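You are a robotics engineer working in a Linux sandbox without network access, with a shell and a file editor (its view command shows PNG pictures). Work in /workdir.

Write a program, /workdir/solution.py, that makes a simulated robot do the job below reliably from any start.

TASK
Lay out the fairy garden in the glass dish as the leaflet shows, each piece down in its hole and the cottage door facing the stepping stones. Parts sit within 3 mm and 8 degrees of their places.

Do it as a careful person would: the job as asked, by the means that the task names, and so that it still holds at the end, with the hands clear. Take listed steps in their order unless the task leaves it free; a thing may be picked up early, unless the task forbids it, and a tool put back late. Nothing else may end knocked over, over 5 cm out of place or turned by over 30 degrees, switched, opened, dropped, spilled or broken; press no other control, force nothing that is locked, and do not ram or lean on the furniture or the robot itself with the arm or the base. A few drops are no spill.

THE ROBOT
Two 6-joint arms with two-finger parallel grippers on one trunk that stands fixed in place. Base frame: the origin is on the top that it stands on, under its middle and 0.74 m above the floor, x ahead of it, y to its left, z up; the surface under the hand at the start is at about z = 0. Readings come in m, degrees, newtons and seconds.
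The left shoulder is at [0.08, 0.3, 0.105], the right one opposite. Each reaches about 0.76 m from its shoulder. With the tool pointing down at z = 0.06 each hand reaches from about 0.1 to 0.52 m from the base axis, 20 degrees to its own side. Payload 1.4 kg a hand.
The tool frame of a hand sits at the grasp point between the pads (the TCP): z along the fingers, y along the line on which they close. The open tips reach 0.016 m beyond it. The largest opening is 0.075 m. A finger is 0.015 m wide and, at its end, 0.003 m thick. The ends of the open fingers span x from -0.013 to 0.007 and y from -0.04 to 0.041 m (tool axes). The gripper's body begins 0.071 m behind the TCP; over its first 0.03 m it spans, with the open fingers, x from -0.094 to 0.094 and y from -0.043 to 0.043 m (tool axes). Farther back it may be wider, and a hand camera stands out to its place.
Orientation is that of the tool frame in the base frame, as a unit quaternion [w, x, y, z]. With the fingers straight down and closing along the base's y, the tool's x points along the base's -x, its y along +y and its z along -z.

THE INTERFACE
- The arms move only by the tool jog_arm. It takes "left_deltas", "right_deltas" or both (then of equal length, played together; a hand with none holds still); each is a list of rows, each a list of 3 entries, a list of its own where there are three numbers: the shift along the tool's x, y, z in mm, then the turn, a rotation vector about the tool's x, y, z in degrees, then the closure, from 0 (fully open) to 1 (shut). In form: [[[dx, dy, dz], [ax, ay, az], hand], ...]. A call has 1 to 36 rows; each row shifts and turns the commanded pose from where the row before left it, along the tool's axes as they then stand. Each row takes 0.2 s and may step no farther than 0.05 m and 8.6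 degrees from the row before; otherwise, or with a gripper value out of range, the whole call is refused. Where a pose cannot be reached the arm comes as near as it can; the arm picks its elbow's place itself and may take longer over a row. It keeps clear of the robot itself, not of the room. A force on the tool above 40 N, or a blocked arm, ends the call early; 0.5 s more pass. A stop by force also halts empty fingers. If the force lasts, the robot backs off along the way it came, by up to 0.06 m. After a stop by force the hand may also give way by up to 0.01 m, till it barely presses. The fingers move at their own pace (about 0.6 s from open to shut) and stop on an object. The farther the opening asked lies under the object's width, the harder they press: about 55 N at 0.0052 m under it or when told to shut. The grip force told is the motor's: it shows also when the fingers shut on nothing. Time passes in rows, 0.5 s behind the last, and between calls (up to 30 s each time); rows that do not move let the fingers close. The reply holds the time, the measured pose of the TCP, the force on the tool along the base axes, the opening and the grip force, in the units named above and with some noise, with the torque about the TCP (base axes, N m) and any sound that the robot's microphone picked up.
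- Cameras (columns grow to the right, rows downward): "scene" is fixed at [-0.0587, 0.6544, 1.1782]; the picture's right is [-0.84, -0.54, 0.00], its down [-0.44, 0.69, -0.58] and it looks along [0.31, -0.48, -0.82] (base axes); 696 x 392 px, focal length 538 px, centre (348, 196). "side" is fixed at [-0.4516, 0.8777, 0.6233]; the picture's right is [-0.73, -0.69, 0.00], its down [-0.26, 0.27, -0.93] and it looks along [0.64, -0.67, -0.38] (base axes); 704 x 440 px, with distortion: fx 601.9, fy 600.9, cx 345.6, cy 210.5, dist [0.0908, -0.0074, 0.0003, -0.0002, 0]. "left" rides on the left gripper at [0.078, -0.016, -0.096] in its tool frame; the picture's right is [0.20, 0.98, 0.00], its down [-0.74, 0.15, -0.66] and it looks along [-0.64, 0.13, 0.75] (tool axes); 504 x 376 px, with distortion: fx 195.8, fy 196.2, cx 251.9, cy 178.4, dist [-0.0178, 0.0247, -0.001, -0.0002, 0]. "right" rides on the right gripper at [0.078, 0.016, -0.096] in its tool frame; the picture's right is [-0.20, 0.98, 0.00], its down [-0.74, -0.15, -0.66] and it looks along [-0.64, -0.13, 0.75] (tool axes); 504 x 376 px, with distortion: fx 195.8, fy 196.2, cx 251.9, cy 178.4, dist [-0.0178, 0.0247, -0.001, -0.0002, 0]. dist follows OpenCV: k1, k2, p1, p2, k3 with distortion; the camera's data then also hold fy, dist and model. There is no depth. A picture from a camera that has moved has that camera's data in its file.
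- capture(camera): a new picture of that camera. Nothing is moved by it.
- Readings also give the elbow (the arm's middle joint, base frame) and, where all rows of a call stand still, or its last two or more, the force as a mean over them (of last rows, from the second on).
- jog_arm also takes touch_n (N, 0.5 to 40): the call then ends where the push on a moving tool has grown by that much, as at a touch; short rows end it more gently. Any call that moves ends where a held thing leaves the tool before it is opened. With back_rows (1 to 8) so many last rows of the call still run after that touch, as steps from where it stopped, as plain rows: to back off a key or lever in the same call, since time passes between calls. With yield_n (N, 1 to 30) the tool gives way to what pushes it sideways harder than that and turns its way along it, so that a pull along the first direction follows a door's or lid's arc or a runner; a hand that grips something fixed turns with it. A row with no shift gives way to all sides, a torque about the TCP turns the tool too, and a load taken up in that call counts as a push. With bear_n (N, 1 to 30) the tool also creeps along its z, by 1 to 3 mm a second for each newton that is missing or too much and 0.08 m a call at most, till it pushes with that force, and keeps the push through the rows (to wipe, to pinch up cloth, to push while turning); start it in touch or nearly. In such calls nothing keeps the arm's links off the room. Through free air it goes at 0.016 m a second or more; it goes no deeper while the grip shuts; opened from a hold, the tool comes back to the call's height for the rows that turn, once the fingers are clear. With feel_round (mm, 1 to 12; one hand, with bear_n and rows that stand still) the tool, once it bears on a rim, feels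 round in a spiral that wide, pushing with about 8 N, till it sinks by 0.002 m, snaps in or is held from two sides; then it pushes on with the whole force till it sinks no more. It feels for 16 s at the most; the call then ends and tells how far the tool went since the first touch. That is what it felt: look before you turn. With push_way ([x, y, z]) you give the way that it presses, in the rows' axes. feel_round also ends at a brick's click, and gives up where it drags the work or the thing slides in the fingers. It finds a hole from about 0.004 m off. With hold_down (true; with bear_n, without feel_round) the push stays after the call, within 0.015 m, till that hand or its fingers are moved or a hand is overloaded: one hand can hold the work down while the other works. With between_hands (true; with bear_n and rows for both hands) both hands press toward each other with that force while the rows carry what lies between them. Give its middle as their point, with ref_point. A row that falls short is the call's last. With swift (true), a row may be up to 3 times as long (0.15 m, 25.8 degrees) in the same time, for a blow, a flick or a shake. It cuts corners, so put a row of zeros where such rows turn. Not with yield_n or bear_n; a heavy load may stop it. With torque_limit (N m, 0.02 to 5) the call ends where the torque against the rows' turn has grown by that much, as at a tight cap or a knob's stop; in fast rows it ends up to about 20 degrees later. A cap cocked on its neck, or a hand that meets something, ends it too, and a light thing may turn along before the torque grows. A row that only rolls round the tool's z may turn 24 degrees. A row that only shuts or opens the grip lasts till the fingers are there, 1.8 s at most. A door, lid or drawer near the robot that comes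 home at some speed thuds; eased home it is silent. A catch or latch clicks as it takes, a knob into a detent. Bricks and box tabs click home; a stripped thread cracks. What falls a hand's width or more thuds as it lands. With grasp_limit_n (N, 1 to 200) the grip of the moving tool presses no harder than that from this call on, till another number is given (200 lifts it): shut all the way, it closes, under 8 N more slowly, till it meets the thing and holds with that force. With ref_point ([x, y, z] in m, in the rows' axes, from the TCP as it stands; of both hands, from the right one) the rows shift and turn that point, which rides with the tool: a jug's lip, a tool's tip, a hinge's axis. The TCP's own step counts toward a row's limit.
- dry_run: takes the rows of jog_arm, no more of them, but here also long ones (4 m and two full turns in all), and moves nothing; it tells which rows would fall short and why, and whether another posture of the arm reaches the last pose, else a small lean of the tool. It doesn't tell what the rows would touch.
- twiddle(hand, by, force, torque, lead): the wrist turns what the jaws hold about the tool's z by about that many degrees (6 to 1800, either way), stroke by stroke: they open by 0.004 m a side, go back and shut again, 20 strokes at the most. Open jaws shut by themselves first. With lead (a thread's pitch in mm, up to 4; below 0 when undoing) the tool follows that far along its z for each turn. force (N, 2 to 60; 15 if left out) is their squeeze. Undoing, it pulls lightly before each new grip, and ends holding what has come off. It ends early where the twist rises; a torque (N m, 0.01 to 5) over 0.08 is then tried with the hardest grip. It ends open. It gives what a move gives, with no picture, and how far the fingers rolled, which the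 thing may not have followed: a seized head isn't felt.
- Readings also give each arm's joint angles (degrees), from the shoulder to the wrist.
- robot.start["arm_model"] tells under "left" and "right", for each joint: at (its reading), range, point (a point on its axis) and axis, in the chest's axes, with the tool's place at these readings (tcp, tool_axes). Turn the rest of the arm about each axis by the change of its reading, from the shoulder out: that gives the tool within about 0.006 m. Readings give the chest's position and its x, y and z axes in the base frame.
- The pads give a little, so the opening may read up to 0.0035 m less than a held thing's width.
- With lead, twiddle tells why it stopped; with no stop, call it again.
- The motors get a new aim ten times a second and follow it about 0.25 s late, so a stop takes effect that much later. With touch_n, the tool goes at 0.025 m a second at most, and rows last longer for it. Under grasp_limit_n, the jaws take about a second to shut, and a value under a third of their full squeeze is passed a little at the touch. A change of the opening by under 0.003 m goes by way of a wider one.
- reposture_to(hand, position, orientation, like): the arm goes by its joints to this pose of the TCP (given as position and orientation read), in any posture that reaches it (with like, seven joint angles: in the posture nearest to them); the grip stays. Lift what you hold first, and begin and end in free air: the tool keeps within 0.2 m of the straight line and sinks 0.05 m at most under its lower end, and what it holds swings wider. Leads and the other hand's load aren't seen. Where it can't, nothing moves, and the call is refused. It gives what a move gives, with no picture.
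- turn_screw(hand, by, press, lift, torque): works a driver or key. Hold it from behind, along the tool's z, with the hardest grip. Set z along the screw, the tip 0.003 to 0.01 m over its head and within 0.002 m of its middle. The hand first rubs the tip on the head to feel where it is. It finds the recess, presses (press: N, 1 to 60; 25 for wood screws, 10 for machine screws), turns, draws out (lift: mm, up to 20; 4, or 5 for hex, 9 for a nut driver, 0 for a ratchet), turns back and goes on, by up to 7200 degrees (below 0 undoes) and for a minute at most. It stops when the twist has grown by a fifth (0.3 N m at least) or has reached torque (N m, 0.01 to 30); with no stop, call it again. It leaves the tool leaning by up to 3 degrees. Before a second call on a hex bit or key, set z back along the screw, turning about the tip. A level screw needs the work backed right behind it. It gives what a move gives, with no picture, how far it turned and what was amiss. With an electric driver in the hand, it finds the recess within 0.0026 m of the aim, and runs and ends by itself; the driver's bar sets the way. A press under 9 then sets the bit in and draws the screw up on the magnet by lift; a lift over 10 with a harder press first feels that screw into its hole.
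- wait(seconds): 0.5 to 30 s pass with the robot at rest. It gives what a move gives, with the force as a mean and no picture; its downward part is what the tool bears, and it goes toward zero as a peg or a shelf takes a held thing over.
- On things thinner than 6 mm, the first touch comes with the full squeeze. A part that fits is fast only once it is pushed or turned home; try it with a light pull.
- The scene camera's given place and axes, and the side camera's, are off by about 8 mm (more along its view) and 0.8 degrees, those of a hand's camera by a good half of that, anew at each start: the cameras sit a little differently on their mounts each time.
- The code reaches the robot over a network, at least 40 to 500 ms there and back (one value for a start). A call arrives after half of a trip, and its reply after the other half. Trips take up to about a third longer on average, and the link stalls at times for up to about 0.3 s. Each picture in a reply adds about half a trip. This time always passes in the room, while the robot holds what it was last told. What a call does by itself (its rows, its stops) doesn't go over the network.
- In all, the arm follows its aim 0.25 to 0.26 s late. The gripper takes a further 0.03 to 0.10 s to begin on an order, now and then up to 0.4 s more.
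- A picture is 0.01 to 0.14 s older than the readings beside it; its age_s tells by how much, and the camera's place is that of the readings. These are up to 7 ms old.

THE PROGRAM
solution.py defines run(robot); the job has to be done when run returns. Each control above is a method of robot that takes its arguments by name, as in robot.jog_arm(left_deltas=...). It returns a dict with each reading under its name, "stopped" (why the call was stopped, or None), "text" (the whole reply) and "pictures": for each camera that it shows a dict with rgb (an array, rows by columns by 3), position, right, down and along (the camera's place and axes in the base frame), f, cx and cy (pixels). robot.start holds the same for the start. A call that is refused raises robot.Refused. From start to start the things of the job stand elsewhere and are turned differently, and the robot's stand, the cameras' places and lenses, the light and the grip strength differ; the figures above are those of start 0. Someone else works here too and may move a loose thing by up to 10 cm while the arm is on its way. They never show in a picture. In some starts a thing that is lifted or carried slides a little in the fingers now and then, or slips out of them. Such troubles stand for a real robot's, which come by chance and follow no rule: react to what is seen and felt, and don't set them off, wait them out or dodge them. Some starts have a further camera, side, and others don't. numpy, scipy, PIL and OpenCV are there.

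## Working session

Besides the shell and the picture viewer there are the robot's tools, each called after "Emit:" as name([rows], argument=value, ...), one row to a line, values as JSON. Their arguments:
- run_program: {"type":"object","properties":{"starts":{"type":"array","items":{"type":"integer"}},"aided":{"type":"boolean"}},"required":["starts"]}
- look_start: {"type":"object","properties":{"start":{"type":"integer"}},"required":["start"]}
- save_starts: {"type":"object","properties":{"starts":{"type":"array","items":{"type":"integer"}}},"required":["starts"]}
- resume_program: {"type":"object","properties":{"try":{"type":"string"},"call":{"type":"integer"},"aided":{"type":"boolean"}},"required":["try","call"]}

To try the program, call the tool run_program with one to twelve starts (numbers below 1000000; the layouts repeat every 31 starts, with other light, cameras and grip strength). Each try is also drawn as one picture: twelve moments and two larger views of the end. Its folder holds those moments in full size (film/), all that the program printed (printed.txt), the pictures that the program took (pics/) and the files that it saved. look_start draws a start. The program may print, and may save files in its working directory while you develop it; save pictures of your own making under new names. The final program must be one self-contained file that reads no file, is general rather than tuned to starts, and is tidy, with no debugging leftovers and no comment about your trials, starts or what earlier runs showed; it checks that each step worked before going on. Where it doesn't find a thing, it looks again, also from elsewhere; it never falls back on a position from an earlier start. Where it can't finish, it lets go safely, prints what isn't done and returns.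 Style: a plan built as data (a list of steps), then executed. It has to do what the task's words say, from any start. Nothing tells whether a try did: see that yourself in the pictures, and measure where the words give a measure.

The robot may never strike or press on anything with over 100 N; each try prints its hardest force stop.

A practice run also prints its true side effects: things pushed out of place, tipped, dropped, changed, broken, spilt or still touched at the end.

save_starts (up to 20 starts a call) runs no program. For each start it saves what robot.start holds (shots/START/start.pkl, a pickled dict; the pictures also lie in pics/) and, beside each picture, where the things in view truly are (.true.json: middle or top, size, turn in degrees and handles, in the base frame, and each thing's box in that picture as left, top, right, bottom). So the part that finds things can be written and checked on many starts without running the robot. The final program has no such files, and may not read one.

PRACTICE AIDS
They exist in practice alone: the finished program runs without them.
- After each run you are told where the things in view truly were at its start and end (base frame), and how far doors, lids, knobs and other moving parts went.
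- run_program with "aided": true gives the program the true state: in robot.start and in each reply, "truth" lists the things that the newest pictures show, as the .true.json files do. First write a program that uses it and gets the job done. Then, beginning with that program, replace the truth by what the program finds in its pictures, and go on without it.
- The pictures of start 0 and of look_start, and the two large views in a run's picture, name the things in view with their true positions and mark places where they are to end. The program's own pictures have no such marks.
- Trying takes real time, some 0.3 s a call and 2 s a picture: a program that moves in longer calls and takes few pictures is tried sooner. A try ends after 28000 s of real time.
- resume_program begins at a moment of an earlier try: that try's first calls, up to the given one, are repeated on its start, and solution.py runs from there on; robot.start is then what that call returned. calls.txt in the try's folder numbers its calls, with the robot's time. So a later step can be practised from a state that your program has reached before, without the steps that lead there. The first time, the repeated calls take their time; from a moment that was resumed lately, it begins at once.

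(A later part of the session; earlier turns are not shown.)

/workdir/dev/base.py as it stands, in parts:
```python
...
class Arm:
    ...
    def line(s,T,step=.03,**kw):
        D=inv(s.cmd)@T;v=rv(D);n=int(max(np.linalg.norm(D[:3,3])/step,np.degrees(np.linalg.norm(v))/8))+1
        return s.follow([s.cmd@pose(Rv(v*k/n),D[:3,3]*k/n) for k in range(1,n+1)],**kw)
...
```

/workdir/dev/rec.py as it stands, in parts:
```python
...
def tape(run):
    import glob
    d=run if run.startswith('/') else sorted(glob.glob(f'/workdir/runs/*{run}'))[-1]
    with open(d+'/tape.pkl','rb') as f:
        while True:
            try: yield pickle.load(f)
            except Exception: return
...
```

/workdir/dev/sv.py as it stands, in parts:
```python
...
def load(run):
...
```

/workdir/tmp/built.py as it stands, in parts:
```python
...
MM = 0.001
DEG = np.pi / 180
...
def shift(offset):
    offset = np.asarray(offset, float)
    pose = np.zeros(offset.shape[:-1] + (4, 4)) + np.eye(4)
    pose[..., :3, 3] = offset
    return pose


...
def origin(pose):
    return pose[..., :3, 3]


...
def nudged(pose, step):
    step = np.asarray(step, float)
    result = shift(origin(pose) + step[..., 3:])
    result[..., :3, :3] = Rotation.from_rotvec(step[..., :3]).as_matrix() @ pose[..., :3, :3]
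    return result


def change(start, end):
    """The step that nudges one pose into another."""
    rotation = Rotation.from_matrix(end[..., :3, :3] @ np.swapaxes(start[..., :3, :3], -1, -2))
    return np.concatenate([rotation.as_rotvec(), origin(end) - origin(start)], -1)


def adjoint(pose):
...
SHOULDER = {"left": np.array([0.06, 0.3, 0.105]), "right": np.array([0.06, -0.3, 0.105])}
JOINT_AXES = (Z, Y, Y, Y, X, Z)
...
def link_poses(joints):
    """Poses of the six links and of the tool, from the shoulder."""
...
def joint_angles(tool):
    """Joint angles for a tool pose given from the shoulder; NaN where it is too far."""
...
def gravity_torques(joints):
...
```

```bash
cd /workdir; grep -v "tips" runs/011_start3/out.txt | tail -75; cat runs/011_start3/printed.txt | head; ls runs/011_start3 runs/011_start3/film; ls runs/011_start3/pics | wc -l
```

```text
451   settle 2 [-0.7  0.4 -0.2] [-1.9  0.6  0.1]
452   watch [0.7 0.7] [-0.1 -0.1  0.0  0.1  0.0 -0.2] | err [-0.1 -0.9  2.6] tilt 2/0 foot 0.055
482   placed 0.49 [-0.1 -0.0 -0.0 -0.3 -0.2  1.3] | err [-0.3 -0.2  0.4] tilt 0/0 foot 0.036
482 ROUTE Step(piece='fern', seat='left fern') left cost 0.6 tilt 0 left fern [-15.8  14.8 108.9  51.4   0.4  -4.1]
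488   sight fern 0.62 [-0.0 -0.0 -0.0 -0.2 -0.5  0.0] | err [-1.0  0.7 -1.0] tilt 0/0 foot 0.0
491   settle 3 [-0.5  1.5 -0.8] [0.2 0.1 0.2]
492   sight fern 0.68 [ 0.0 -0.0 -0.0  0.1  0.8  0.0] | err [-0.9  1.5 -1.0] tilt 0/0 foot 0.0
494   settle 2 [-0.3 -0.8 -0.7] [-0.7  0.1 -0.0]
498   settle 4 [0.3 0.2 0.8] [-0.3 -0.1 -0.0]
499   width 35.70
500   sight fern 0.67 [ 0.0 -0.0 -0.0  0.1 -0.2  0.0] | err [ 0.2  2.3 -1.0] tilt 0/0 foot 0.0
500   held [ 0.2 -0.2  0.1 -0.3  0.5 -1.3]
504   watch [0.8 0.6] [-0.2  0.1 -0.0  0.2 -0.0 -0.2] | err [ 1.4  1.7 -0.4] tilt 1/1 foot 0.082
507   settle 3 [ 0.2  1.0 -1.7] [ 0.5 -0.5  0.1]
508   watch [0.7 0.6] [-0.0 -0.0 -0.0  0.1 -0.0 -0.1] | err [ 1.0  1.6 -0.3] tilt 1/1 foot 0.059
537   placed 0.52 [-0.1 -0.3 -0.0 -0.8 -0.4  0.7] | err [ 0.2  0.4 -0.4] tilt 0/0 foot 0.034
537 ROUTE Step(piece='fern', seat='right fern') left cost 2.5 tilt 15 right fern [ 28.6 -18.0 140.1  38.0   0.6   3.5]
541   sight fern 0.68 [ 0.0 -0.0 -0.0 -0.3  0.7  0.0] | err [-1.6  4.3 -1.0] tilt 0/0 foot 0.0
543   settle 2 [ 0.8  0.9 -2.9] [ 0.1 -0.0 -0.1]
544   sight fern 0.71 [ 0.0 -0.0 -0.0 -0.6 -0.5  0.0] | err [-2.1  3.7 -1.0] tilt 0/0 foot 0.0
545   settle 1 [-0.2 -0.5 -3.7] [-0.2 -0.0 -0.2]
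547   settle 2 [ 0.0  0.3 -0.4] [ 0.3 -0.3  0.1]
548   width 36.90
549   sight fern 0.66 [-0.0  0.0 -0.0  0.5 -0.8  0.0] | err [-1.6  2.9 -0.9] tilt 0/0 foot 0.0
549   held [-0.2 -0.4 -0.0 -0.5  0.9 -0.6]
553   watch [nan 0.4] [ 0.0  0.4 -0.0  0.3 -0.1 -0.2] | err [ 2.0 -2.4  1.3] tilt 2/2 foot 0.072
555   settle 2 [ 1.0  0.7 -1.3] [-0.8 -1.2 -0.3]
556   watch [nan 0.5] [-0.0  0.0 -0.0  0.1 -0.0 -0.1] | err [ 1.7 -0.7  0.9] tilt 1/1 foot 0.057
564   watch [nan 0.5] [-0.0 -0.1 -0.0 -0.0  0.0 -0.0] | err [ 2.7 -0.5  0.7] tilt 1/1 foot 0.053
568   watch [nan 0.5] [-0.0  0.0 -0.0  0.0 -0.0 -0.0] | err [ 2.3 -0.4  0.9] tilt 1/1 foot 0.051
572   watch [nan 0.5] [ 0.0  0.0 -0.0  0.1 -0.0 -0.1] | err [ 1.8 -0.6  1.1] tilt 1/1 foot 0.049
576   watch [nan 0.5] [-0.0  0.0 -0.0  0.0 -0.0 -0.0] | err [ 2.0 -0.1  1.1] tilt 1/1 foot 0.049
591   placed 0.50 [-0.4 -0.0 -0.0  0.2  0.3  0.7] | err [ 1.2 -0.5 -0.3] tilt 0/0 foot 0.034
591 ROUTE Step(piece='moss', seat='moss') left cost 6.2 tilt 10 moss [ 32.5 -22.1 147.5  59.3   3.1 -21.0]
593 DRY left hand would fall short: row 14, 16, 18, 20, 22, 24 (row 14: joint 4 at its end (1 is at the shoulder); short by 0.029 m and 6.0 degrees; another posture of the arm reaches the last pose)
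594 DRY left hand would fall short: row 14, 15, 16, 17, 18, 19, 20, 21, 22, 23, 24, 25 (row 14: joint 4 at its end (1 is at the shoulder); short by 0.02 m and 4.0 degrees; another posture of the arm reaches the last pose)
597   sight moss 0.67 [ 0.0 -0.0  0.0 -0.2  1.3  0.0] | err [-1.0  3.3  0.0] tilt 0/0 foot 0.0
600   settle 3 [ 0.1  0.8 -0.7] [ 0.6  0.3 -0.0]
601   sight moss 0.71 [ 0.0  0.0 -0.0  0.2 -0.1  0.0] | err [-0.8  3.2  0.0] tilt 0/0 foot 0.0
603   settle 2 [ 0.6  0.8 -2.3] [ 0.7  0.0 -0.0]
606   settle 3 [-0.1 -0.1 -0.2] [ 0.7  0.2 -0.0]
607   width 34.30
608   sight moss 0.68 [ 0.0 -0.0  0.0 -0.2  0.0  0.0] | err [-2.0  4.2  0.0] tilt 0/0 foot 0.0
608   held [-0.3 -0.5  0.1 -1.2  0.8 -0.8]
612   watch [0.7 0.5] [-0.0 -0.1  0.0  0.1 -0.1 -0.0] | err [ 0.7 -1.7 -2.4] tilt 1/1 foot 0.088
615   settle 3 [ 0.1  0.1 -1.2] [ 0.5 -0.2  0.0]
616   watch [0.6 0.6] [ 0.0  0.3 -0.0  0.1 -0.1  0.0] | err [ 0.0 -1.3 -1.9] tilt 0/0 foot 0.061
637   placed 0.46 [ 0.0 -0.9 -0.0 -1.8  0.3 -0.1] | err [ 1.2  1.5 -2.3] tilt 1/0 foot 0.04
637 ROUTE Step(piece='fence', seat='left fence') right cost 0.2 tilt 6 left fence [-3.2 24.1 92.8 59.1  3.3 -0.2]
643   sight fence 0.63 [-3.4 -0.2  0.5 -0.1 -1.6  0.0] | err [-2.0 -3.0 -0.7] tilt 7/0 foot 0.011
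645   settle 2 [-0.5 -0.7 -2.8] [-0.1  0.4 -0.0]
646   sight fence 0.42 [ 1.2  0.3 -0.1 -0.4  1.4 -0.0] | err [-2.3 -2.0 -0.7] tilt 6/0 foot 0.011
648   settle 2 [-0.8  0.1 -1.5] [ 1.1  0.7 -0.0]
652   settle 4 [-0.3  0.7  0.2] [1.0 0.7 0.1]
653   width 3.20
654   sight fence 0.44 [-1.1  0.2 -0.1 -0.0  0.4 -0.0] | err [-2.3 -1.2 -0.7] tilt 7/7 foot 0.011
654   held [ 0.2  0.7 -0.1  1.0 -0.5 -0.7]
658   watch [0.8 0.4] [-0.5  0.2 -0.0  0.1  0.4 -0.0] | err [0.6 0.7 2.1] tilt 0/1 foot 0.084
661   settle 3 [-1.2 -0.6 -1.6] [-0.6  0.1 -0.2]
662   watch [0.7 0.5] [-0.1  0.1 -0.0  0.0  0.0  0.1] | err [0.0 0.4 1.4] tilt 1/1 foot 0.058
688   placed 0.61 [ 3.7 -0.2 -0.3  0.3 -0.1  0.1] | err [-0.9  0.6  1.5] tilt 4/0 foot 0.04
688 ROUTE Step(piece='fence', seat='right fence') right cost 0.1 tilt 1 right fence [-9.0 29.7 84.9 66.4  1.2 -6.2]
692   sight fence 0.64 [-2.0 -0.2 -1.0 -2.1 -4.7  0.0] | err [-3.2 -4.3 -0.4] tilt 3/0 foot 0.011
694   settle 2 [ 0.2  0.1 -3.0] [-0.1 -0.2 -0.4]
695   sight fence 0.53 [-3.5  0.3  0.2  0.5 -0.8 -0.0] | err [-2.6 -4.0 -0.5] tilt 7/0 foot 0.011
698   settle 3 [ 0.5 -0.9  1.5] [ 0.3 -0.5 -0.1]
701   settle 3 [-0.5  0.4  0.4] [ 0.8 -0.1 -0.1]
702   width 3.20
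703   sight fence 0.52 [-0.4  0.0  0.5  0.8  1.0  0.0] | err [-1.8 -0.9 -0.5] tilt 7/7 foot 0.011
703   held [-0.3  0.1 -0.4  1.3  0.2 -0.6]
707   watch [0.6 0.5] [ 0.0  0.0 -0.1  0.1 -0.0 -0.0] | err [-0.6  0.9  2.6] tilt 1/1 foot 0.084
709   settle 2 [-0.1  0.3 -0.5] [ 0.3 -0.1 -0.0]
710   watch [0.7 0.4] [-0.0  0.1 -0.1  0.0  0.0  0.0] | err [-0.4  1.0  2.4] tilt 0/0 foot 0.056
728   placed 0.57 [-1.2  0.4  0.2  0.3 -0.3  0.5] | err [-0.7 -0.6  2.0] tilt 1/0 foot 0.04
real 802 cpu 45
runs/011_start3:
calls.txt
film
film.png
out.txt
pics
printed.txt
solution.py
tape.pkl
used.py

runs/011_start3/film:
00_0s.png
01_23s.png
02_55s.png
03_103s.png
04_135s.png
05_172s.png
06_228s.png
07_282s.png
08_350s.png
09_432s.png
10_562s.png
11_678s.png
244
```

View /workdir/runs/011_start3/film.png

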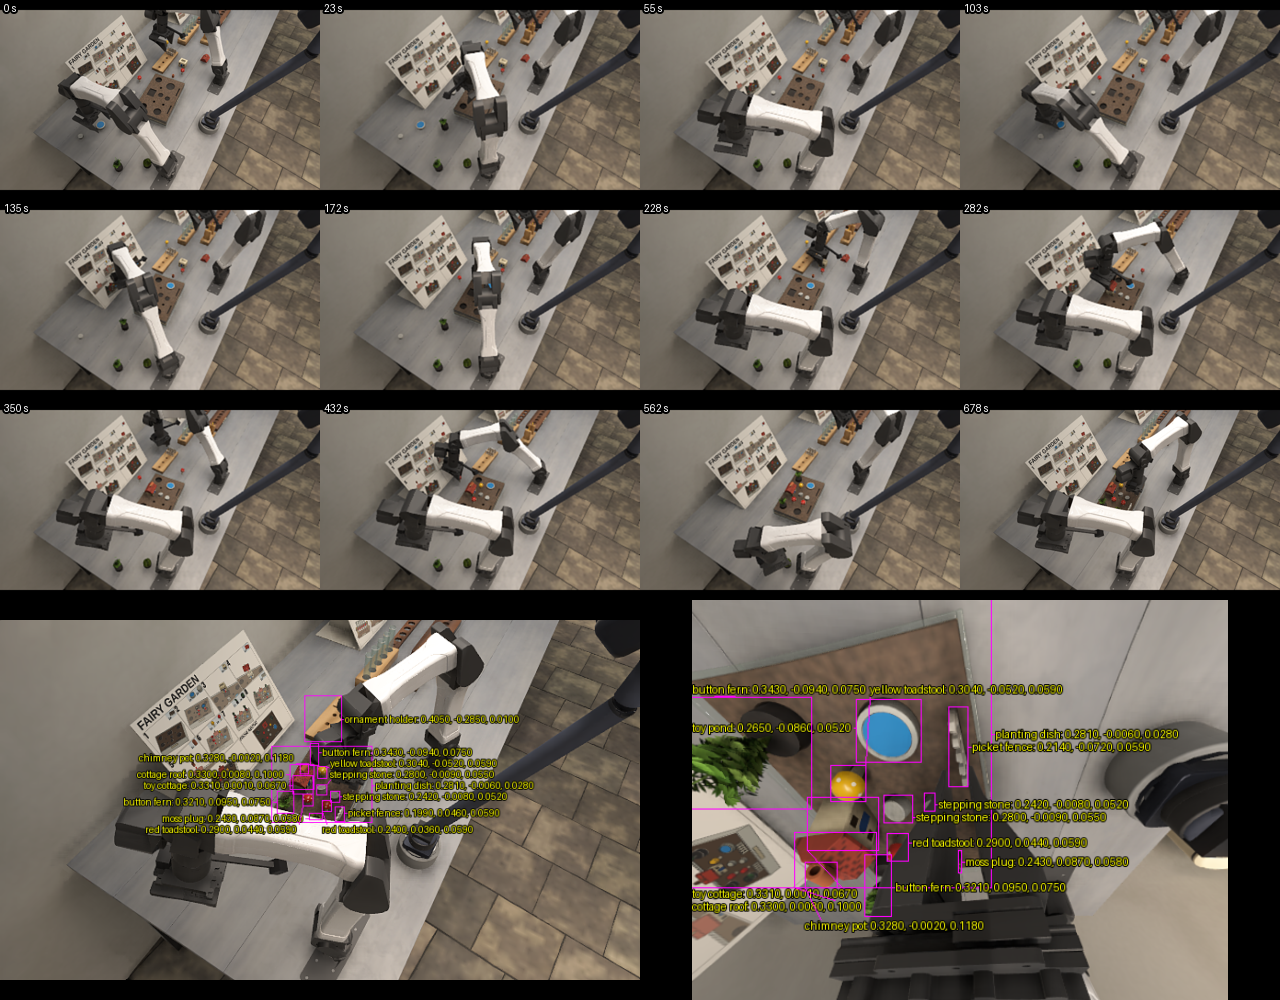

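```bash
cd /workdir; cat > dev/q1.py <<'E'
import sys;sys.path.insert(0,'/workdir/dev')
from rec import tape
run,name,a,b=sys.argv[1],sys.argv[2],int(sys.argv[3]),int(sys.argv[4])
for i,(n,k,r) in enumerate(tape(run)):
    if a<=i<=b and not isinstance(r,str):
        print(i,n,r.get('time'),[(u['centre'],u.get('tilt'),u.get('turn'),u['foot_top_z']) for u in r.get('truth',[]) if u['name']==name])
    if i==a: print([u for u in r['truth'] if u['name']==name][:1])
    if i>b: break
E
python dev/q1.py 011_start3 "toy pond" 78 93; python dev/q1.py 011_start3 "stepping stone" 121 141;python dev/q1.py 011_start3 "toy cottage" 226 243
```

```text
78 capture None [([0.265, -0.085, 0.065], 0, None, [0.056, 0.073])]
[{'name': 'toy pond', 'centre': [0.265, -0.085, 0.065], 'size': [0.044, 0.044, 0.016], 'yaw': 162.0, 'tilt': 0, 'foot_top_z': [0.056, 0.073]}]
79 jog_arm 115.4 [([0.266, -0.085, 0.064], 0, None, [0.056, 0.073])]
80 jog_arm 116.3 [([0.266, -0.087, 0.063], 0, None, [0.055, 0.071])]
81 jog_arm 117.2 [([0.265, -0.081, 0.058], 1, None, [0.049, 0.067])]
82 jog_arm 118.0 [([0.265, -0.081, 0.058], 1, None, [0.049, 0.067])]
83 jog_arm 118.7 [([0.265, -0.081, 0.058], 1, None, [0.049, 0.066])]
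84 jog_arm 119.5 [([0.265, -0.081, 0.058], 1, None, [0.049, 0.066])]
85 jog_arm 120.3 [([0.265, -0.081, 0.058], 1, None, [0.049, 0.066])]
86 jog_arm 121.0 [([0.265, -0.081, 0.058], 1, None, [0.049, 0.066])]
87 jog_arm 121.8 [([0.265, -0.081, 0.058], 1, None, [0.049, 0.066])]
88 jog_arm 122.6 [([0.265, -0.081, 0.058], 1, None, [0.049, 0.066])]
89 jog_arm 123.4 [([0.265, -0.081, 0.058], 1, None, [0.049, 0.066])]
90 jog_arm 124.1 [([0.265, -0.081, 0.058], 1, None, [0.05, 0.066])]
91 jog_arm 125.4 [([0.265, -0.086, 0.052], 0, None, [0.044, 0.06])]
92 jog_arm 126.8 [([0.265, -0.086, 0.052], 0, None, [0.044, 0.06])]
93 capture None [([0.265, -0.086, 0.052], 0, None, [0.044, 0.06])]
121 capture None [([0.28, -0.01, 0.066], 1, None, [0.058, 0.073]), ([0.497, 0.37, 0.008], 0, None, [0.0, 0.015])]
[{'name': 'stepping stone', 'centre': [0.28, -0.01, 0.066], 'size': [0.024, 0.024, 0.015], 'yaw': -10.0, 'tilt': 1, 'foot_top_z': [0.058, 0.073]}]
122 jog_arm 157.0 [([0.28, -0.01, 0.064], 1, None, [0.056, 0.072]), ([0.497, 0.37, 0.008], 0, None, [0.0, 0.015])]
123 jog_arm 157.8 [([0.278, -0.007, 0.061], 2, None, [0.053, 0.069]), ([0.497, 0.37, 0.008], 0, None, [0.0, 0.015])]
124 jog_arm 158.6 [([0.278, -0.007, 0.061], 2, None, [0.053, 0.069]), ([0.497, 0.37, 0.008], 0, None, [0.0, 0.015])]
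125 jog_arm 159.4 [([0.279, -0.01, 0.061], 1, None, [0.053, 0.068]), ([0.497, 0.37, 0.008], 0, None, [0.0, 0.015])]
126 jog_arm 160.2 [([0.28, -0.01, 0.061], 1, None, [0.053, 0.068]), ([0.497, 0.37, 0.008], 0, None, [0.0, 0.015])]
127 jog_arm 160.9 [([0.28, -0.01, 0.061], 1, None, [0.053, 0.068]), ([0.497, 0.37, 0.008], 0, None, [0.0, 0.015])]
128 jog_arm 161.7 [([0.28, -0.01, 0.061], 1, None, [0.053, 0.068]), ([0.497, 0.37, 0.008], 0, None, [0.0, 0.015])]
129 jog_arm 162.5 [([0.28, -0.01, 0.06], 1, None, [0.053, 0.068]), ([0.497, 0.37, 0.008], 0, None, [0.0, 0.015])]
130 jog_arm 163.2 [([0.278, -0.007, 0.057], 2, None, [0.049, 0.065]), ([0.497, 0.37, 0.008], 0, None, [0.0, 0.015])]
131 jog_arm 164.0 [([0.278, -0.007, 0.057], 2, None, [0.049, 0.065]), ([0.497, 0.37, 0.008], 0, None, [0.0, 0.015])]
132 jog_arm 164.8 [([0.278, -0.007, 0.057], 2, None, [0.049, 0.065]), ([0.497, 0.37, 0.008], 0, None, [0.0, 0.015])]
133 jog_arm 165.6 [([0.278, -0.007, 0.057], 2, None, [0.049, 0.065]), ([0.497, 0.37, 0.008], 0, None, [0.0, 0.015])]
134 jog_arm 166.3 [([0.278, -0.007, 0.057], 2, None, [0.049, 0.065]), ([0.497, 0.37, 0.008], 0, None, [0.0, 0.015])]
135 jog_arm 167.1 [([0.278, -0.007, 0.057], 2, None, [0.049, 0.065]), ([0.497, 0.37, 0.008], 0, None, [0.0, 0.015])]
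136 jog_arm 167.9 [([0.278, -0.007, 0.057], 1, None, [0.05, 0.065]), ([0.497, 0.37, 0.008], 0, None, [0.0, 0.015])]
137 jog_arm 168.7 [([0.278, -0.007, 0.057], 1, None, [0.05, 0.065]), ([0.497, 0.37, 0.008], 0, None, [0.0, 0.015])]
138 jog_arm 169.4 [([0.278, -0.007, 0.057], 1, None, [0.05, 0.065]), ([0.497, 0.37, 0.008], 0, None, [0.0, 0.015])]
139 jog_arm 170.7 [([0.28, -0.008, 0.055], 22, None, [0.042, 0.068]), ([0.497, 0.37, 0.008], 0, None, [0.0, 0.015])]
140 jog_arm 172.1 [([0.28, -0.008, 0.055], 22, None, [0.042, 0.068]), ([0.497, 0.37, 0.008], 0, None, [0.0, 0.015])]
141 capture None [([0.28, -0.008, 0.055], 22, None, [0.042, 0.068]), ([0.497, 0.37, 0.008], 0, None, [0.0, 0.015])]
226 jog_arm 247.9 [([0.331, -0.001, 0.074], 1, None, [0.053, 0.095])]
[{'name': 'toy cottage', 'centre': [0.331, -0.001, 0.074], 'size': [0.044, 0.036, 0.042], 'yaw': -83.0, 'tilt': 1, 'foot_top_z': [0.053, 0.095]}]
227 jog_arm 248.6 [([0.332, 0.001, 0.073], 1, None, [0.051, 0.094])]
228 jog_arm 249.5 [([0.332, 0.0, 0.073], 1, None, [0.051, 0.094])]
229 jog_arm 250.3 [([0.332, 0.0, 0.073], 1, None, [0.051, 0.094])]
230 jog_arm 251.1 [([0.331, 0.0, 0.073], 1, None, [0.051, 0.094])]
231 jog_arm 251.8 [([0.331, -0.001, 0.072], 1, None, [0.05, 0.093])]
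232 capture None [([0.331, -0.001, 0.072], 1, None, [0.05, 0.093])]
233 jog_arm 252.8 [([0.33, -0.002, 0.071], 1, None, [0.05, 0.093])]
234 jog_arm 253.6 [([0.33, -0.002, 0.071], 1, None, [0.05, 0.093])]
235 jog_arm 254.3 [([0.33, -0.002, 0.071], 1, None, [0.05, 0.093])]
236 jog_arm 255.1 [([0.33, -0.001, 0.071], 1, None, [0.05, 0.092])]
237 jog_arm 255.9 [([0.33, -0.001, 0.071], 1, None, [0.05, 0.092])]
238 jog_arm 256.7 [([0.33, -0.002, 0.071], 1, None, [0.05, 0.092])]
239 jog_arm 257.4 [([0.33, -0.002, 0.071], 0, None, [0.05, 0.092])]
240 jog_arm 258.2 [([0.33, -0.002, 0.071], 0, None, [0.05, 0.092])]
241 jog_arm 259.2 [([0.331, 0.001, 0.067], 11, None, [0.042, 0.092])]
242 jog_arm 260.3 [([0.331, 0.001, 0.067], 11, None, [0.042, 0.092])]
243 capture None [([0.331, 0.001, 0.067], 11, None, [0.042, 0.092])]
```

```bash
cd /workdir; cat > dev/q2.py <<'E'
from core import *
from rec import tape
import matplotlib
E
python -c "import matplotlib; print(matplotlib.__version__)"; cat dev/fr.py dev/mont.py; grep -n "jog_arm" runs/011_start3/calls.txt | sed -n 50,56p | cut -c1-400; python - <<'E'
import sys;sys.path.insert(0,'/workdir/dev')
from rec import tape
for i,(n,k,r) in enumerate(tape('011_start3')):
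    if i in (67,81): print(k,r['text'])
    if i>81: break
E
```

```text
from ba import *
H=[[-95,52,18.3],[95,52,18.3],[-48,14,6.1],[48,18,6.1],[-46,-36,6.1],[4,0,13.35],[-3,-40,13.35],[-96,-26,19.35],[78,-25,23.35],[0,50,23.1,19.1],[-62,-75,27,3.05],[58,-75,27,3.05]]
MT=ortho_T(np.array([[0.2022, -0.73864, -0.64306, 0.07807], [0.97934, 0.15254, 0.13272, -0.01592], [6e-05, -0.65661, 0.75423, -0.09661], [0.0, 0.0, 0.0, 1.0]]))
D=pose(rz(np.radians(-83)),[.275,-.015,.052]);T=None;o=[]
for p in pickle.load(open('/workdir/'+sys.argv[1]+'/log.pkl','rb')):
    C=ortho_T(cam_T(p))
    T=coarse(p,inv(C)@D) if T is None else inv(C)@C0@T
    T=fit(p,T,H)[0];C0=C
    if p['tag']=='dish': o.append(np.degrees(np.r_[ik('left',p['cmd']),ik('left',C@inv(MT)),ik('left',D@inv(T)@inv(MT))]))
    else: print(((C@inv(MT))[:3,3]*1000).round(1),((D@inv(T)@inv(MT)-C@inv(MT))[:3,3]*1000).round(1))
o=np.array(o);im=np.full((600,1200,3),255,np.uint8)
for j in range(6):
    m=o[:,j].mean()
    for y,c in ((o[:,j]-m,(0,0,0)),(o[:,6+j]-m,(255,0,0)),(o[:,12+j]-(o[:,12+j]-o[:,6+j]).mean()-m,(0,0,255))):
        cv2.polylines(im,[np.c_[np.arange(len(y))*9+j%3*400,150+j//3*300-y*100].astype(np.int32)],False,c,1,cv2.LINE_AA)
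cv2.imwrite('/workdir/tmp/a.png',im)
import cv2,sys,numpy as np
def mont(files,out,cols=2,scale=1.0,crop=None,labels=None):
    ims=[]
    for i,f in enumerate(files):
        im=cv2.imread(f) if isinstance(f,str) else f
        if im is None: continue
        if crop: im=im[crop[1]:crop[3],crop[0]:crop[2]]
        im=cv2.resize(im,None,fx=scale,fy=scale,interpolation=cv2.INTER_CUBIC if scale>1 else cv2.INTER_AREA)
        if labels: cv2.putText(im,str(labels[i]),(3,14),0,0.5,(0,255,255),1)
        ims.append(im)
    h=max(i.shape[0] for i in ims);w=max(i.shape[1] for i in ims)
    rows=(len(ims)+cols-1)//cols
    M=np.zeros((h*rows,w*cols,3),np.uint8)
    for k,im in enumerate(ims): M[k//cols*h:k//cols*h+im.shape[0],k%cols*w:k%cols*w+im.shape[1]]=im
    cv2.imwrite(out,M)
79:79 115.4 s jog_arm
80:80 116.3 s jog_arm
81:81 117.2 s jog_arm
82:82 118.0 s jog_arm
83:83 118.7 s jog_arm
84:84 119.5 s jog_arm
85:85 120.3 s jog_arm
{'left_deltas': [[[0.0, 0.0, 0.0], [0.0, 0.0, 0.0], 1.0]]} time: 102.8
left_position: [0.4577, 0.2713, 0.0204]
left_orientation: [0.045, -0.091, 0.995, -0.006]
left_contact_force: [-1.2, 0.0, 0.3]
left_mean force: [-1.13, 0.18, 0.3]
left_moment: [0.0, -0.08, 0.03]
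left_gripper_width: 0.0419
left_gripper_force: 53.1
left_joint angles: [2.7, 35.6, 0.0, 81.1, 58.2, 90.0, 13.2]
left_elbow: [0.2329, 0.292, 0.32]
right_position: [0.2609, -0.3944, 0.2393]
right_orientation: [0.171, 0.215, 0.961, -0.041]
right_contact_force: [-0.5, 0.4, -0.9]
right_mean force: [0.39, 0.32, -0.69]
right_moment: [-0.04, 0.01, -0.03]
right_gripper_width: 0.075
right_gripper_force: 0.0
right_joint angles: [-25.0, -13.7, 0.0, 89.4, 84.1, 90.4, 0.2]
right_elbow: [0.022, -0.282, 0.362]
left joints allow a turn about the tool's z of: [130.0, -100.0]
chest position: [-0.0, 0.0001, 0.105]
chest axes: [[1.0, 0.0, 0.0], [0.0, 1.0, 0.0], [0.0, 0.0, 1.0]]
{'left_deltas': [[[0.7103497294539121, -7.849276357804135, 1.4578225991900144], [1.82763546822891, 0.16822976213304786, -0.021141710903036674], 1.0]]} time: 117.2
left_position: [0.2496, -0.104, 0.0797]
left_orientation: [0.041, 0.976, 0.216, -0.004]
left_contact_force: [-1.4, 5.5, -2.2]
left_moment: [-0.07, -0.05, 0.0]
left_gripper_width: 0.0419
left_gripper_force: 53.4
left_joint angles: [70.1, 36.4, 0.0, 66.7, 72.3, 88.9, -84.9]
left_elbow: [0.12, 0.1339, 0.3181]
right_position: [0.2607, -0.3944, 0.2397]
right_orientation: [0.171, 0.215, 0.961, -0.041]
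right_contact_force: [-0.2, 0.4, -0.3]
right_moment: [-0.1, -0.01, 0.0]
right_gripper_width: 0.075
right_gripper_force: 0.1
right_joint angles: [-25.0, -13.7, 0.0, 89.4, 84.1, 90.4, 0.2]
right_elbow: [0.022, -0.282, 0.362]
left joints allow a turn about the tool's z of: [30.0, -210.0]
chest position: [-0.0, 0.0001, 0.105]
chest axes: [[1.0, 0.0, 0.0], [0.0, 1.0, 0.0], [0.0, 0.0, 1.0]]Traceback (most recent call last):
  File "<string>", line 1, in <module>
    import matplotlib; print(matplotlib.__version__)
    ^^^^^^^^^^^^^^^^^
ModuleNotFoundError: No module named 'matplotlib'
```

```bash
cd /workdir; cat > dev/q2.py <<'E'
from core import *
from rec import tape
def q_of(r,s):
    pose=shift(np.array(r[s+'_position'])-SHOULDER[s]);pose[:3,:3]=Rotation.from_quat(np.roll(r[s+'_orientation'],-1)).as_matrix();return pose
def series(run):
    out={'left':[],'right':[]};aim={}
    for i,(n,k,r) in enumerate(tape(run)):
        if isinstance(r,str): continue
        if n=='start': aim={s:q_of(r,s) for s in out}
        if n=='jog_arm':
            for s in out:
                if s+'_deltas' in k:
                    for d,a,c in k[s+'_deltas']: aim[s]=aim[s]@nudged(np.eye(4),np.r_[np.array(a)*DEG,np.array(d)*MM])
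                    out[s].append(np.r_[i,r['time'],joint_angles(aim[s])/DEG,joint_angles(q_of(r,s))/DEG,r[s+'_contact_force'],len(k[s+'_deltas'])])
    return {s:np.array(v) for s,v in out.items()}
if __name__=='__main__':
    S=series(sys.argv[1]);pickle.dump(S,open('/workdir/tmp/ser.pkl','wb'))
    im=np.full((600,1500,3),255,np.uint8)
    for r,s in enumerate(S):
        d=S[s]
        if not len(d): continue
        for j in range(6):
            e=d[1:,2+j]-d[1:,8+j];dq=np.diff(d[:,8+j]);c=np.array([125+250*j,150+300*r])
            cv2.line(im,tuple(c-(120,0)),tuple(c+(120,0)),(180,)*3);cv2.line(im,tuple(c-(0,140)),tuple(c+(0,140)),(180,)*3)
            for v in (-1,-.5,.5,1): cv2.line(im,(c[0]-120,int(c[1]-v*100)),(c[0]+120,int(c[1]-v*100)),(230,)*3)
            for x,y,f in zip(dq,e,d[1:,16]):
                cv2.circle(im,(int(c[0]+np.clip(x,-1.5,1.5)*75+np.sign(x)*np.log1p(max(abs(x)-1.5,0))*2),int(c[1]-y*100)),1,(255,0,0) if f<3 else (0,0,255),-1)
    cv2.imwrite('/workdir/tmp/a.png',im)
E
cd dev; python q2.py 011_start3
```

```text
(no output)
```

View /workdir/tmp/a.png

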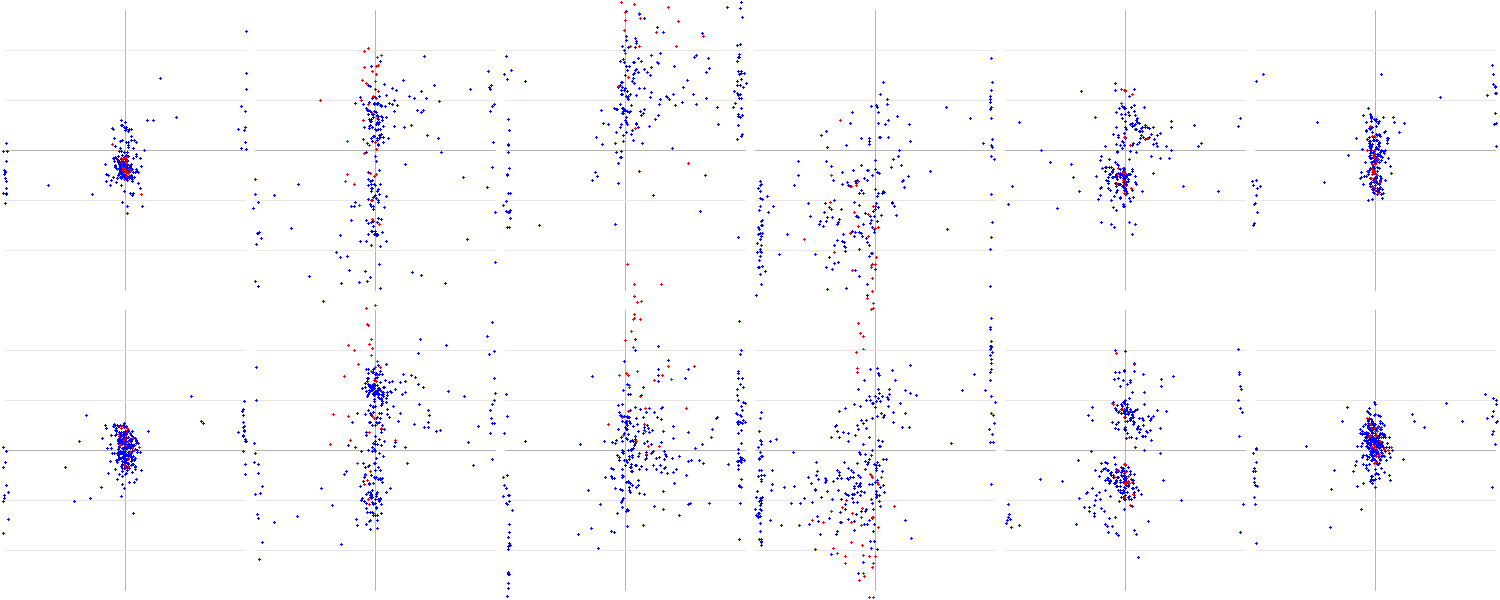

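```bash
cd /workdir/dev; cat > q3.py <<'E'
from core import *
from rec import tape
from q2 import q_of
def data(run):
    out={'left':[],'right':[]}
    for i,(n,k,r) in enumerate(tape(run)):
        if isinstance(r,str): continue
        if n=='start': aim={s:q_of(r,s) for s in out}
        if n=='jog_arm':
            for s in out:
                if s+'_deltas' in k:
                    for d,a,c in k[s+'_deltas']: aim[s]=aim[s]@nudged(np.eye(4),np.r_[np.array(a)*DEG,np.array(d)*MM])
                    P=q_of(r,s);q=joint_angles(P);L=link_poses(q)
                    J=adjoint(shift(-origin(P)))@np.array([adjoint(l)[:,a] for l,a in zip(L,JOINT_AXES)]).T
                    w=np.r_[r[s+'_moment'],r[s+'_contact_force']]
                    out[s].append(dict(i=i,q=q,e=joint_angles(aim[s])-q,J=J,w=w,tau=J.T@w,d=change(P,aim[s]),g=gravity_torques(q)))
    return {s:{k:np.array([x[k] for x in v]) for k in v[0]} for s,v in out.items()}
if __name__=='__main__':
    D=data('011_start3');pickle.dump(D,open('/workdir/tmp/D.pkl','wb'))
    for s,d in D.items():
        print(s,len(d['e']))
        for j in range(6):
            A=np.c_[d['e'],d['g'][:,j],np.ones(len(d['e']))];x=np.linalg.lstsq(A,-d['tau'][:,j],rcond=None)[0]
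            print(j+1,x,'res %.3f of %.3f'%((A@x+d['tau'][:,j]).std(),d['tau'][:,j].std()))
        A=np.c_[d['d'],np.ones(len(d['e']))]
        for j in range(6):
            x=np.linalg.lstsq(A,-d['w'][:,j],rcond=None)[0];print('c',j,x,'res %.3f of %.3f'%((A@x+d['w'][:,j]).std(),d['w'][:,j].std()))
E
python q3.py
```

```text
left 253
1 [ 9.15  0.08 -4.72 -6.2  -1.25  6.24  0.   -0.07] res 0.234 of 0.245
2 [-10.87  10.48  67.46  10.46   0.96  22.22   0.04  -0.54] res 0.571 of 0.877
3 [-14.93 -15.19  83.57  16.16  -2.64  23.03   0.61  -3.41] res 0.846 of 1.158
4 [-14.15 -28.24  42.7   14.68  -3.17  12.68   0.54  -0.24] res 0.599 of 0.754
5 [-12.16  -0.16   0.49   1.88   5.13  -0.58   0.28   0.02] res 0.106 of 0.120
6 [ 3.32  0.78 -0.87 -0.75 -2.47 -0.02  4.65  0.  ] res 0.086 of 0.092
c 0 [ 2.03  2.97  1.76 10.36 -2.1   9.53  0.01] res 0.047 of 0.055
c 1 [ 1.45  3.14  0.84 -0.84 -7.46  8.87 -0.01] res 0.042 of 0.051
c 2 [ 0.61  0.27  2.68 -1.04 -2.94  1.02  0.  ] res 0.027 of 0.030
c 3 [  56.84  124.29  -21.41  542.69 -467.75   75.66   -0.34] res 1.942 of 2.179
c 4 [-140.59  -88.85 -108.59 -436.1   777.82 -200.27   -0.04] res 2.175 of 2.488
c 5 [  73.62  132.58   46.15  532.88 -358.87  456.27    0.32] res 1.645 of 2.324
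right 324
1 [14.35 -0.31 -0.82 -0.11  0.17 -0.66  0.   -0.  ] res 0.214 of 0.219
2 [ 19.96  18.67  43.61 -12.32  -6.73  22.38   0.05  -0.25] res 0.476 of 0.737
3 [44.18  5.63 53.27 -9.43 -9.75 11.22  0.87 -4.27] res 0.704 of 0.946
4 [ 36.   -16.72  23.42  -1.31  -5.89   4.94  -0.11   0.21] res 0.471 of 0.552
5 [-7.39  1.3   1.44  1.38  4.91 -3.56  0.27  0.01] res 0.102 of 0.111
6 [ 1.99 -0.87 -0.14 -0.47 -1.38  1.81 -0.26 -0.  ] res 0.075 of 0.076
c 0 [ 0.77 -1.42  1.24 -6.4  10.27 -7.71  0.01] res 0.044 of 0.054
c 1 [-1.28  2.87 -1.68 -2.14  6.95  9.39 -0.01] res 0.038 of 0.047
c 2 [ 0.52 -0.01  2.35 -0.81 -1.84 -0.56  0.  ] res 0.026 of 0.027
c 3 [ -7.92 111.98 -56.08 467.76 -41.84 146.85  -0.44] res 1.643 of 1.799
c 4 [-18.48  97.36 -63.83 342.56  39.53 180.91  -0.53] res 1.631 of 1.765
c 5 [  -7.33  128.11  -24.18  383.67 -118.64  522.96   -0.38] res 1.412 of 2.134
```

```bash
cd /workdir/dev; python - <<'E'
import pickle,numpy as np
np.set_printoptions(precision=2,suppress=True,linewidth=200,floatmode='fixed',sign=' ')
S=pickle.load(open('/workdir/tmp/ser.pkl','rb'))
for s,a,b in (('left',72,84),('left',120,132),('left',162,176),('right',217,231)):
    d=S[s]
    for k in range(1,len(d)):
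        if a<=d[k,0]<=b: print(int(d[k,0]),'dt %.1f'%(d[k,1]-d[k-1,1]),'daim',(d[k,2:8]-d[k-1,2:8])[:5],'dq',(d[k,8:14]-d[k-1,8:14])[:5],'e',(d[k,2:8]-d[k,8:14])[:5])
    print()
E
```

```text
73 dt 0.9 daim [-0.05 -0.52  5.76 -5.46  0.51] dq [-0.12  0.09  4.81 -4.75  0.33] e [-0.18  0.33  0.33 -0.60  0.22]
74 dt 0.8 daim [-0.01 -0.04  1.22 -1.16 -0.66] dq [ 0.10  0.17  0.19 -0.38 -0.11] e [-0.29  0.11  1.35 -1.39 -0.34]
75 dt 0.7 daim [-0.01 -0.03  0.84  1.05  0.79] dq [-0.10  0.04  1.03  0.10  0.19] e [-0.20  0.04  1.16 -0.44  0.27]
76 dt 0.8 daim [-0.08  0.36 -0.60 -0.36 -0.38] dq [ 0.02 -0.08  0.22 -0.27 -0.10] e [-0.29  0.48  0.34 -0.53 -0.02]
77 dt 0.8 daim [ 0.00 -0.00  0.00 -0.65  0.00] dq [-0.06  0.15 -0.02 -0.60 -0.06] e [-0.24  0.33  0.37 -0.57  0.04]
79 dt 0.9 daim [-0.01 -0.00  0.52 -0.63 -0.44] dq [ 0.03 -0.03  0.12 -0.21  0.02] e [-0.27  0.35  0.76 -1.00 -0.42]
80 dt 0.9 daim [-0.00 -0.00  0.49 -0.76 -0.27] dq [-0.01  0.05  0.14 -0.56 -0.18] e [-0.26  0.30  1.12 -1.20 -0.50]
81 dt 0.9 daim [-0.00 -0.00  0.39  1.44  0.00] dq [ 0.03  0.05  1.25  0.31 -0.09] e [-0.30  0.25  0.26 -0.07 -0.41]
82 dt 0.8 daim [-0.00  0.01  0.44 -0.43  0.00] dq [-0.04 -0.09  0.15 -0.29  0.03] e [-0.27  0.35  0.54 -0.21 -0.44]
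83 dt 0.7 daim [-0.00  0.01  0.44 -0.43  0.00] dq [ 0.01  0.03 -0.01 -0.02  0.00] e [-0.28  0.33  0.99 -0.62 -0.44]
84 dt 0.8 daim [-0.00  0.01  0.44 -0.43  0.00] dq [-0.03  0.03 -0.05  0.02 -0.00] e [-0.25  0.31  1.48 -1.07 -0.44]

120 dt 0.8 daim [-0.01  0.02  1.22 -1.36 -0.54] dq [-0.06 -0.12  1.79 -1.72 -0.16] e [-0.21 -0.92  0.35 -0.71 -0.22]
122 dt 0.9 daim [-0.01  0.03  0.64 -0.65 -0.16] dq [-0.03  0.07  0.12 -0.39 -0.11] e [-0.19 -0.96  0.87 -0.97 -0.28]
123 dt 0.8 daim [-0.01  0.03  0.54  0.79  0.00] dq [-0.00 -0.09  0.96  0.06 -0.01] e [-0.19 -0.85  0.46 -0.23 -0.27]
124 dt 0.8 daim [-0.00  0.00  0.00 -0.80 -0.00] dq [ 0.03 -0.03  0.07 -0.20  0.05] e [-0.22 -0.82  0.39 -0.83 -0.32]
125 dt 0.8 daim [-0.00  0.00  0.00 -0.63  0.69] dq [-0.06  0.03 -0.02 -0.69  0.27] e [-0.16 -0.85  0.41 -0.76  0.10]
126 dt 0.8 daim [-0.00  0.00  0.00 -0.07 -0.66] dq [ 0.05 -0.01  0.03 -0.01 -0.25] e [-0.21 -0.84  0.38 -0.82 -0.30]
127 dt 0.7 daim [-0.00  0.01  0.21 -0.31 -0.00] dq [-0.06  0.02 -0.03  0.01 -0.00] e [-0.16 -0.85  0.62 -1.14 -0.30]
128 dt 0.8 daim [-0.00  0.01  0.21 -0.29 -0.00] dq [ 0.07  0.00  0.04 -0.09  0.10] e [-0.23 -0.84  0.80 -1.34 -0.41]
129 dt 0.8 daim [-0.00  0.01  0.21 -0.21 -0.00] dq [-0.04  0.03 -0.03 -0.10 -0.06] e [-0.19 -0.85  1.03 -1.45 -0.35]
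130 dt 0.7 daim [-0.00  0.01  0.21  1.65 -0.00] dq [-0.09  0.02  0.77  0.35 -0.15] e [-0.11 -0.85  0.47 -0.15 -0.20]
131 dt 0.8 daim [-0.00  0.04  0.40 -0.42  0.00] dq [ 0.07 -0.09  0.12 -0.24  0.15] e [-0.19 -0.73  0.76 -0.34 -0.34]
132 dt 0.8 daim [-0.00  0.04  0.40 -0.42  0.00] dq [-0.03  0.03  0.02 -0.05 -0.00] e [-0.16 -0.73  1.14 -0.71 -0.34]

162 dt 0.8 daim [-0.01  0.11  0.97 -1.22 -0.65] dq [ 0.06  0.09  1.12 -1.28 -0.09] e [-0.19 -0.69  0.91 -1.05 -0.35]
164 dt 0.9 daim [-0.01  0.08  0.58 -0.64 -0.09] dq [-0.10 -0.02  0.65 -0.61 -0.33] e [-0.09 -0.60  0.84 -1.08 -0.11]
165 dt 0.8 daim [-0.01  0.06  0.39 -0.61  0.55] dq [ 0.10 -0.04  0.15 -0.55  0.38] e [-0.20 -0.50  1.08 -1.14  0.06]
166 dt 0.8 daim [-0.00  0.05  0.35  1.19 -0.00] dq [-0.03  0.13  0.47  0.37  0.07] e [-0.17 -0.57  0.96 -0.32 -0.01]
167 dt 0.8 daim [-0.00  0.00  0.00 -0.57 -0.38] dq [ 0.04 -0.08  0.16 -0.23 -0.01] e [-0.21 -0.49  0.81 -0.66 -0.38]
168 dt 0.7 daim [-0.00  0.00  0.00 -0.51 -0.00] dq [ 0.06 -0.02  0.19 -0.58 -0.11] e [-0.26 -0.47  0.62 -0.60 -0.27]
169 dt 0.8 daim [-0.00  0.00  0.00 -0.22  0.72] dq [-0.07 -0.01  0.04 -0.04  0.16] e [-0.19 -0.46  0.58 -0.78  0.30]
170 dt 0.8 daim [-0.00  0.00  0.00 -0.22 -0.68] dq [-0.04  0.02 -0.05 -0.11 -0.17] e [-0.15 -0.48  0.64 -0.89 -0.21]
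171 dt 0.8 daim [-0.00  0.03  0.19 -0.31 -0.00] dq [-0.00  0.05 -0.05  0.00 -0.00] e [-0.15 -0.50  0.88 -1.20 -0.21]
172 dt 0.7 daim [-0.00  0.03  0.19 -0.27 -0.00] dq [ 0.01 -0.01  0.05 -0.20 -0.01] e [-0.16 -0.47  1.03 -1.27 -0.20]
173 dt 0.8 daim [-0.00  0.03  0.19 -0.20 -0.00] dq [-0.01 -0.05  0.15 -0.26 -0.01] e [-0.15 -0.39  1.06 -1.20 -0.19]
174 dt 0.8 daim [-0.00  0.00  0.00  1.77 -0.00] dq [ 0.13  0.06  0.26  0.48  0.23] e [-0.28 -0.44  0.81  0.08 -0.42]
175 dt 0.8 daim [-0.01  0.07  0.37 -0.42 -0.00] dq [ 0.01 -0.09  0.35 -0.18 -0.07] e [-0.30 -0.29  0.83 -0.16 -0.34]
176 dt 0.7 daim [-0.01  0.07  0.36 -0.42 -0.00] dq [-0.01  0.02 -0.01 -0.01 -0.00] e [-0.29 -0.24  1.20 -0.56 -0.34]

217 dt 0.8 daim [ 0.03 -0.68  0.96 -1.90 -0.16] dq [-0.01 -0.44  0.85 -1.81 -0.50] e [ 0.23 -0.95  0.18 -0.60 -0.43]
219 dt 0.9 daim [ 0.00 -0.04  0.59  0.70  0.84] dq [-0.02 -0.24  0.65  0.06  0.20] e [ 0.25 -0.75  0.12  0.04  0.21]
220 dt 0.8 daim [ 0.00 -0.00  0.00 -0.81 -0.00] dq [ 0.16  0.03 -0.09 -0.07  0.01] e [ 0.09 -0.78  0.21 -0.71  0.20]
221 dt 0.8 daim [ 0.00 -0.00  0.00 -0.37  0.31] dq [-0.00 -0.07  0.12 -0.27  0.01] e [ 0.10 -0.71  0.09 -0.80  0.49]
222 dt 0.8 daim [ 0.00 -0.00  0.00 -0.24  0.19] dq [-0.01 -0.09  0.28 -0.75  0.03] e [ 0.11 -0.62 -0.19 -0.29  0.66]
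223 dt 0.7 daim [ 0.00 -0.02  0.39  0.39  0.13] dq [-0.03  0.01  0.04  0.07 -0.01] e [ 0.15 -0.65  0.15  0.03  0.80]
224 dt 0.8 daim [ 0.00 -0.02  0.36  0.07  0.15] dq [ 0.07 -0.06  0.53 -0.11  0.56] e [ 0.08 -0.62 -0.02  0.21  0.39]
225 dt 0.8 daim [ 0.00 -0.00  0.00 -0.76 -0.92] dq [ 0.04  0.04 -0.11 -0.05 -0.22] e [ 0.04 -0.66  0.09 -0.50 -0.31]
226 dt 0.8 daim [ 0.00 -0.01  0.25 -0.47 -0.00] dq [ 0.01 -0.02  0.08 -0.06  0.00] e [ 0.04 -0.65  0.26 -0.91 -0.31]
227 dt 0.7 daim [ 0.00 -0.00  0.00 -0.26 -0.00] dq [-0.04 -0.17  0.49 -0.89 -0.09] e [ 0.08 -0.48 -0.22 -0.27 -0.22]
228 dt 0.9 daim [ 0.00 -0.00  0.00  0.80 -0.00] dq [ 0.06  0.01 -0.03  0.25  0.22] e [ 0.02 -0.50 -0.19  0.28 -0.44]
229 dt 0.8 daim [ 0.00 -0.01  0.25 -0.23 -0.07] dq [-0.08 -0.03  0.10 -0.08 -0.23] e [ 0.10 -0.48 -0.05  0.13 -0.28]
230 dt 0.8 daim [ 0.00 -0.01  0.25 -0.23 -0.00] dq [-0.04 -0.05  0.10 -0.05 -0.00] e [ 0.14 -0.44  0.10 -0.05 -0.28]
231 dt 0.7 daim [ 0.00 -0.01  0.24 -0.23 -0.18] dq [ 0.10  0.09  0.11  0.03  0.11] e [ 0.05 -0.55  0.23 -0.31 -0.56]
```

```bash
cd /workdir; for d in runs/010_* runs/011_*; do echo $d $(stat -c '%w' $d/tape.pkl | cut -c12-19) $(stat -c '%y' $d/tape.pkl | cut -c12-19) $(stat -c '%y' $d/film.png | cut -c12-19) $(wc -l < $d/calls.txt) $(tail -1 $d/calls.txt); done; ls -l --time-style=full-iso runs/011_start3/pics/*.png | awk '{print $7,$9}' | cut -c1-12,19- | sed -n 1,50p; df -h /workdir | tail -1
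```

```text
runs/010_start1 01:04:39 01:05:44 00:00:00 45 45 67.4 s jog_arm
runs/010_start15 01:04:22 01:05:23 00:00:00 45 45 62.8 s jog_arm
runs/010_start19 01:04:22 01:05:24 00:00:00 45 45 64.0 s jog_arm
runs/010_start21 01:04:42 01:05:37 00:00:00 45 45 53.4 s jog_arm
runs/010_start23 01:04:22 01:05:24 00:00:00 45 45 61.0 s jog_arm
runs/010_start30 01:04:22 01:05:18 00:00:00 45 45 50.8 s jog_arm
runs/011_start3 01:27:58 01:41:19 00:00:00 728 728 678.0 s capture
00:00:00.000 runs/011_start3/pics/000_left.png
00:00:00.000 runs/011_start3/pics/000_right.png
00:00:00.000 runs/011_start3/pics/000_scene.png
00:00:00.000 runs/011_start3/pics/000_side.png
00:00:00.000 runs/011_start3/pics/003_scene.png
00:00:00.000 runs/011_start3/pics/004_side.png
00:00:00.000 runs/011_start3/pics/006_left.png
00:00:00.000 runs/011_start3/pics/008_left.png
00:00:00.000 runs/011_start3/pics/011_left.png
00:00:00.000 runs/011_start3/pics/013_left.png
00:00:00.000 runs/011_start3/pics/016_left.png
00:00:00.000 runs/011_start3/pics/018_left.png
00:00:00.000 runs/011_start3/pics/020_left.png
00:00:00.000 runs/011_start3/pics/023_left.png
00:00:00.000 runs/011_start3/pics/025_left.png
00:00:00.000 runs/011_start3/pics/027_left.png
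00:00:00.000 runs/011_start3/pics/031_right.png
00:00:00.000 runs/011_start3/pics/033_right.png
00:00:00.000 runs/011_start3/pics/036_right.png
00:00:00.000 runs/011_start3/pics/038_right.png
00:00:00.000 runs/011_start3/pics/041_right.png
00:00:00.000 runs/011_start3/pics/043_right.png
00:00:00.000 runs/011_start3/pics/045_right.png
00:00:00.000 runs/011_start3/pics/048_right.png
00:00:00.000 runs/011_start3/pics/050_right.png
00:00:00.000 runs/011_start3/pics/052_right.png
00:00:00.000 runs/011_start3/pics/059_left.png
00:00:00.000 runs/011_start3/pics/066_left.png
00:00:00.000 runs/011_start3/pics/080_left.png
00:00:00.000 runs/011_start3/pics/085_left.png
00:00:00.000 runs/011_start3/pics/091_left.png
00:00:00.000 runs/011_start3/pics/108_left.png
00:00:00.000 runs/011_start3/pics/113_left.png
00:00:00.000 runs/011_start3/pics/117_left.png
00:00:00.000 runs/011_start3/pics/131_left.png
00:00:00.000 runs/011_start3/pics/136_left.png
00:00:00.000 runs/011_start3/pics/139_left.png
00:00:00.000 runs/011_start3/pics/161_left.png
00:00:00.000 runs/011_start3/pics/165_left.png
00:00:00.000 runs/011_start3/pics/168_left.png
00:00:00.000 runs/011_start3/pics/177_left.png
00:00:00.000 runs/011_start3/pics/182_left.png
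00:00:00.000 runs/011_start3/pics/185_left.png
00:00:00.000 runs/011_start3/pics/209_left.png
00:00:00.000 runs/011_start3/pics/216_right.png
00:00:00.000 runs/011_start3/pics/219_right.png
00:00:00.000 runs/011_start3/pics/236_right.png
00:00:00.000 runs/011_start3/pics/240_right.png
00:00:00.000 runs/011_start3/pics/244_right.png
00:00:00.000 runs/011_start3/pics/258_right.png
/dev/vda        252G  2.3G   79G   3% /
```

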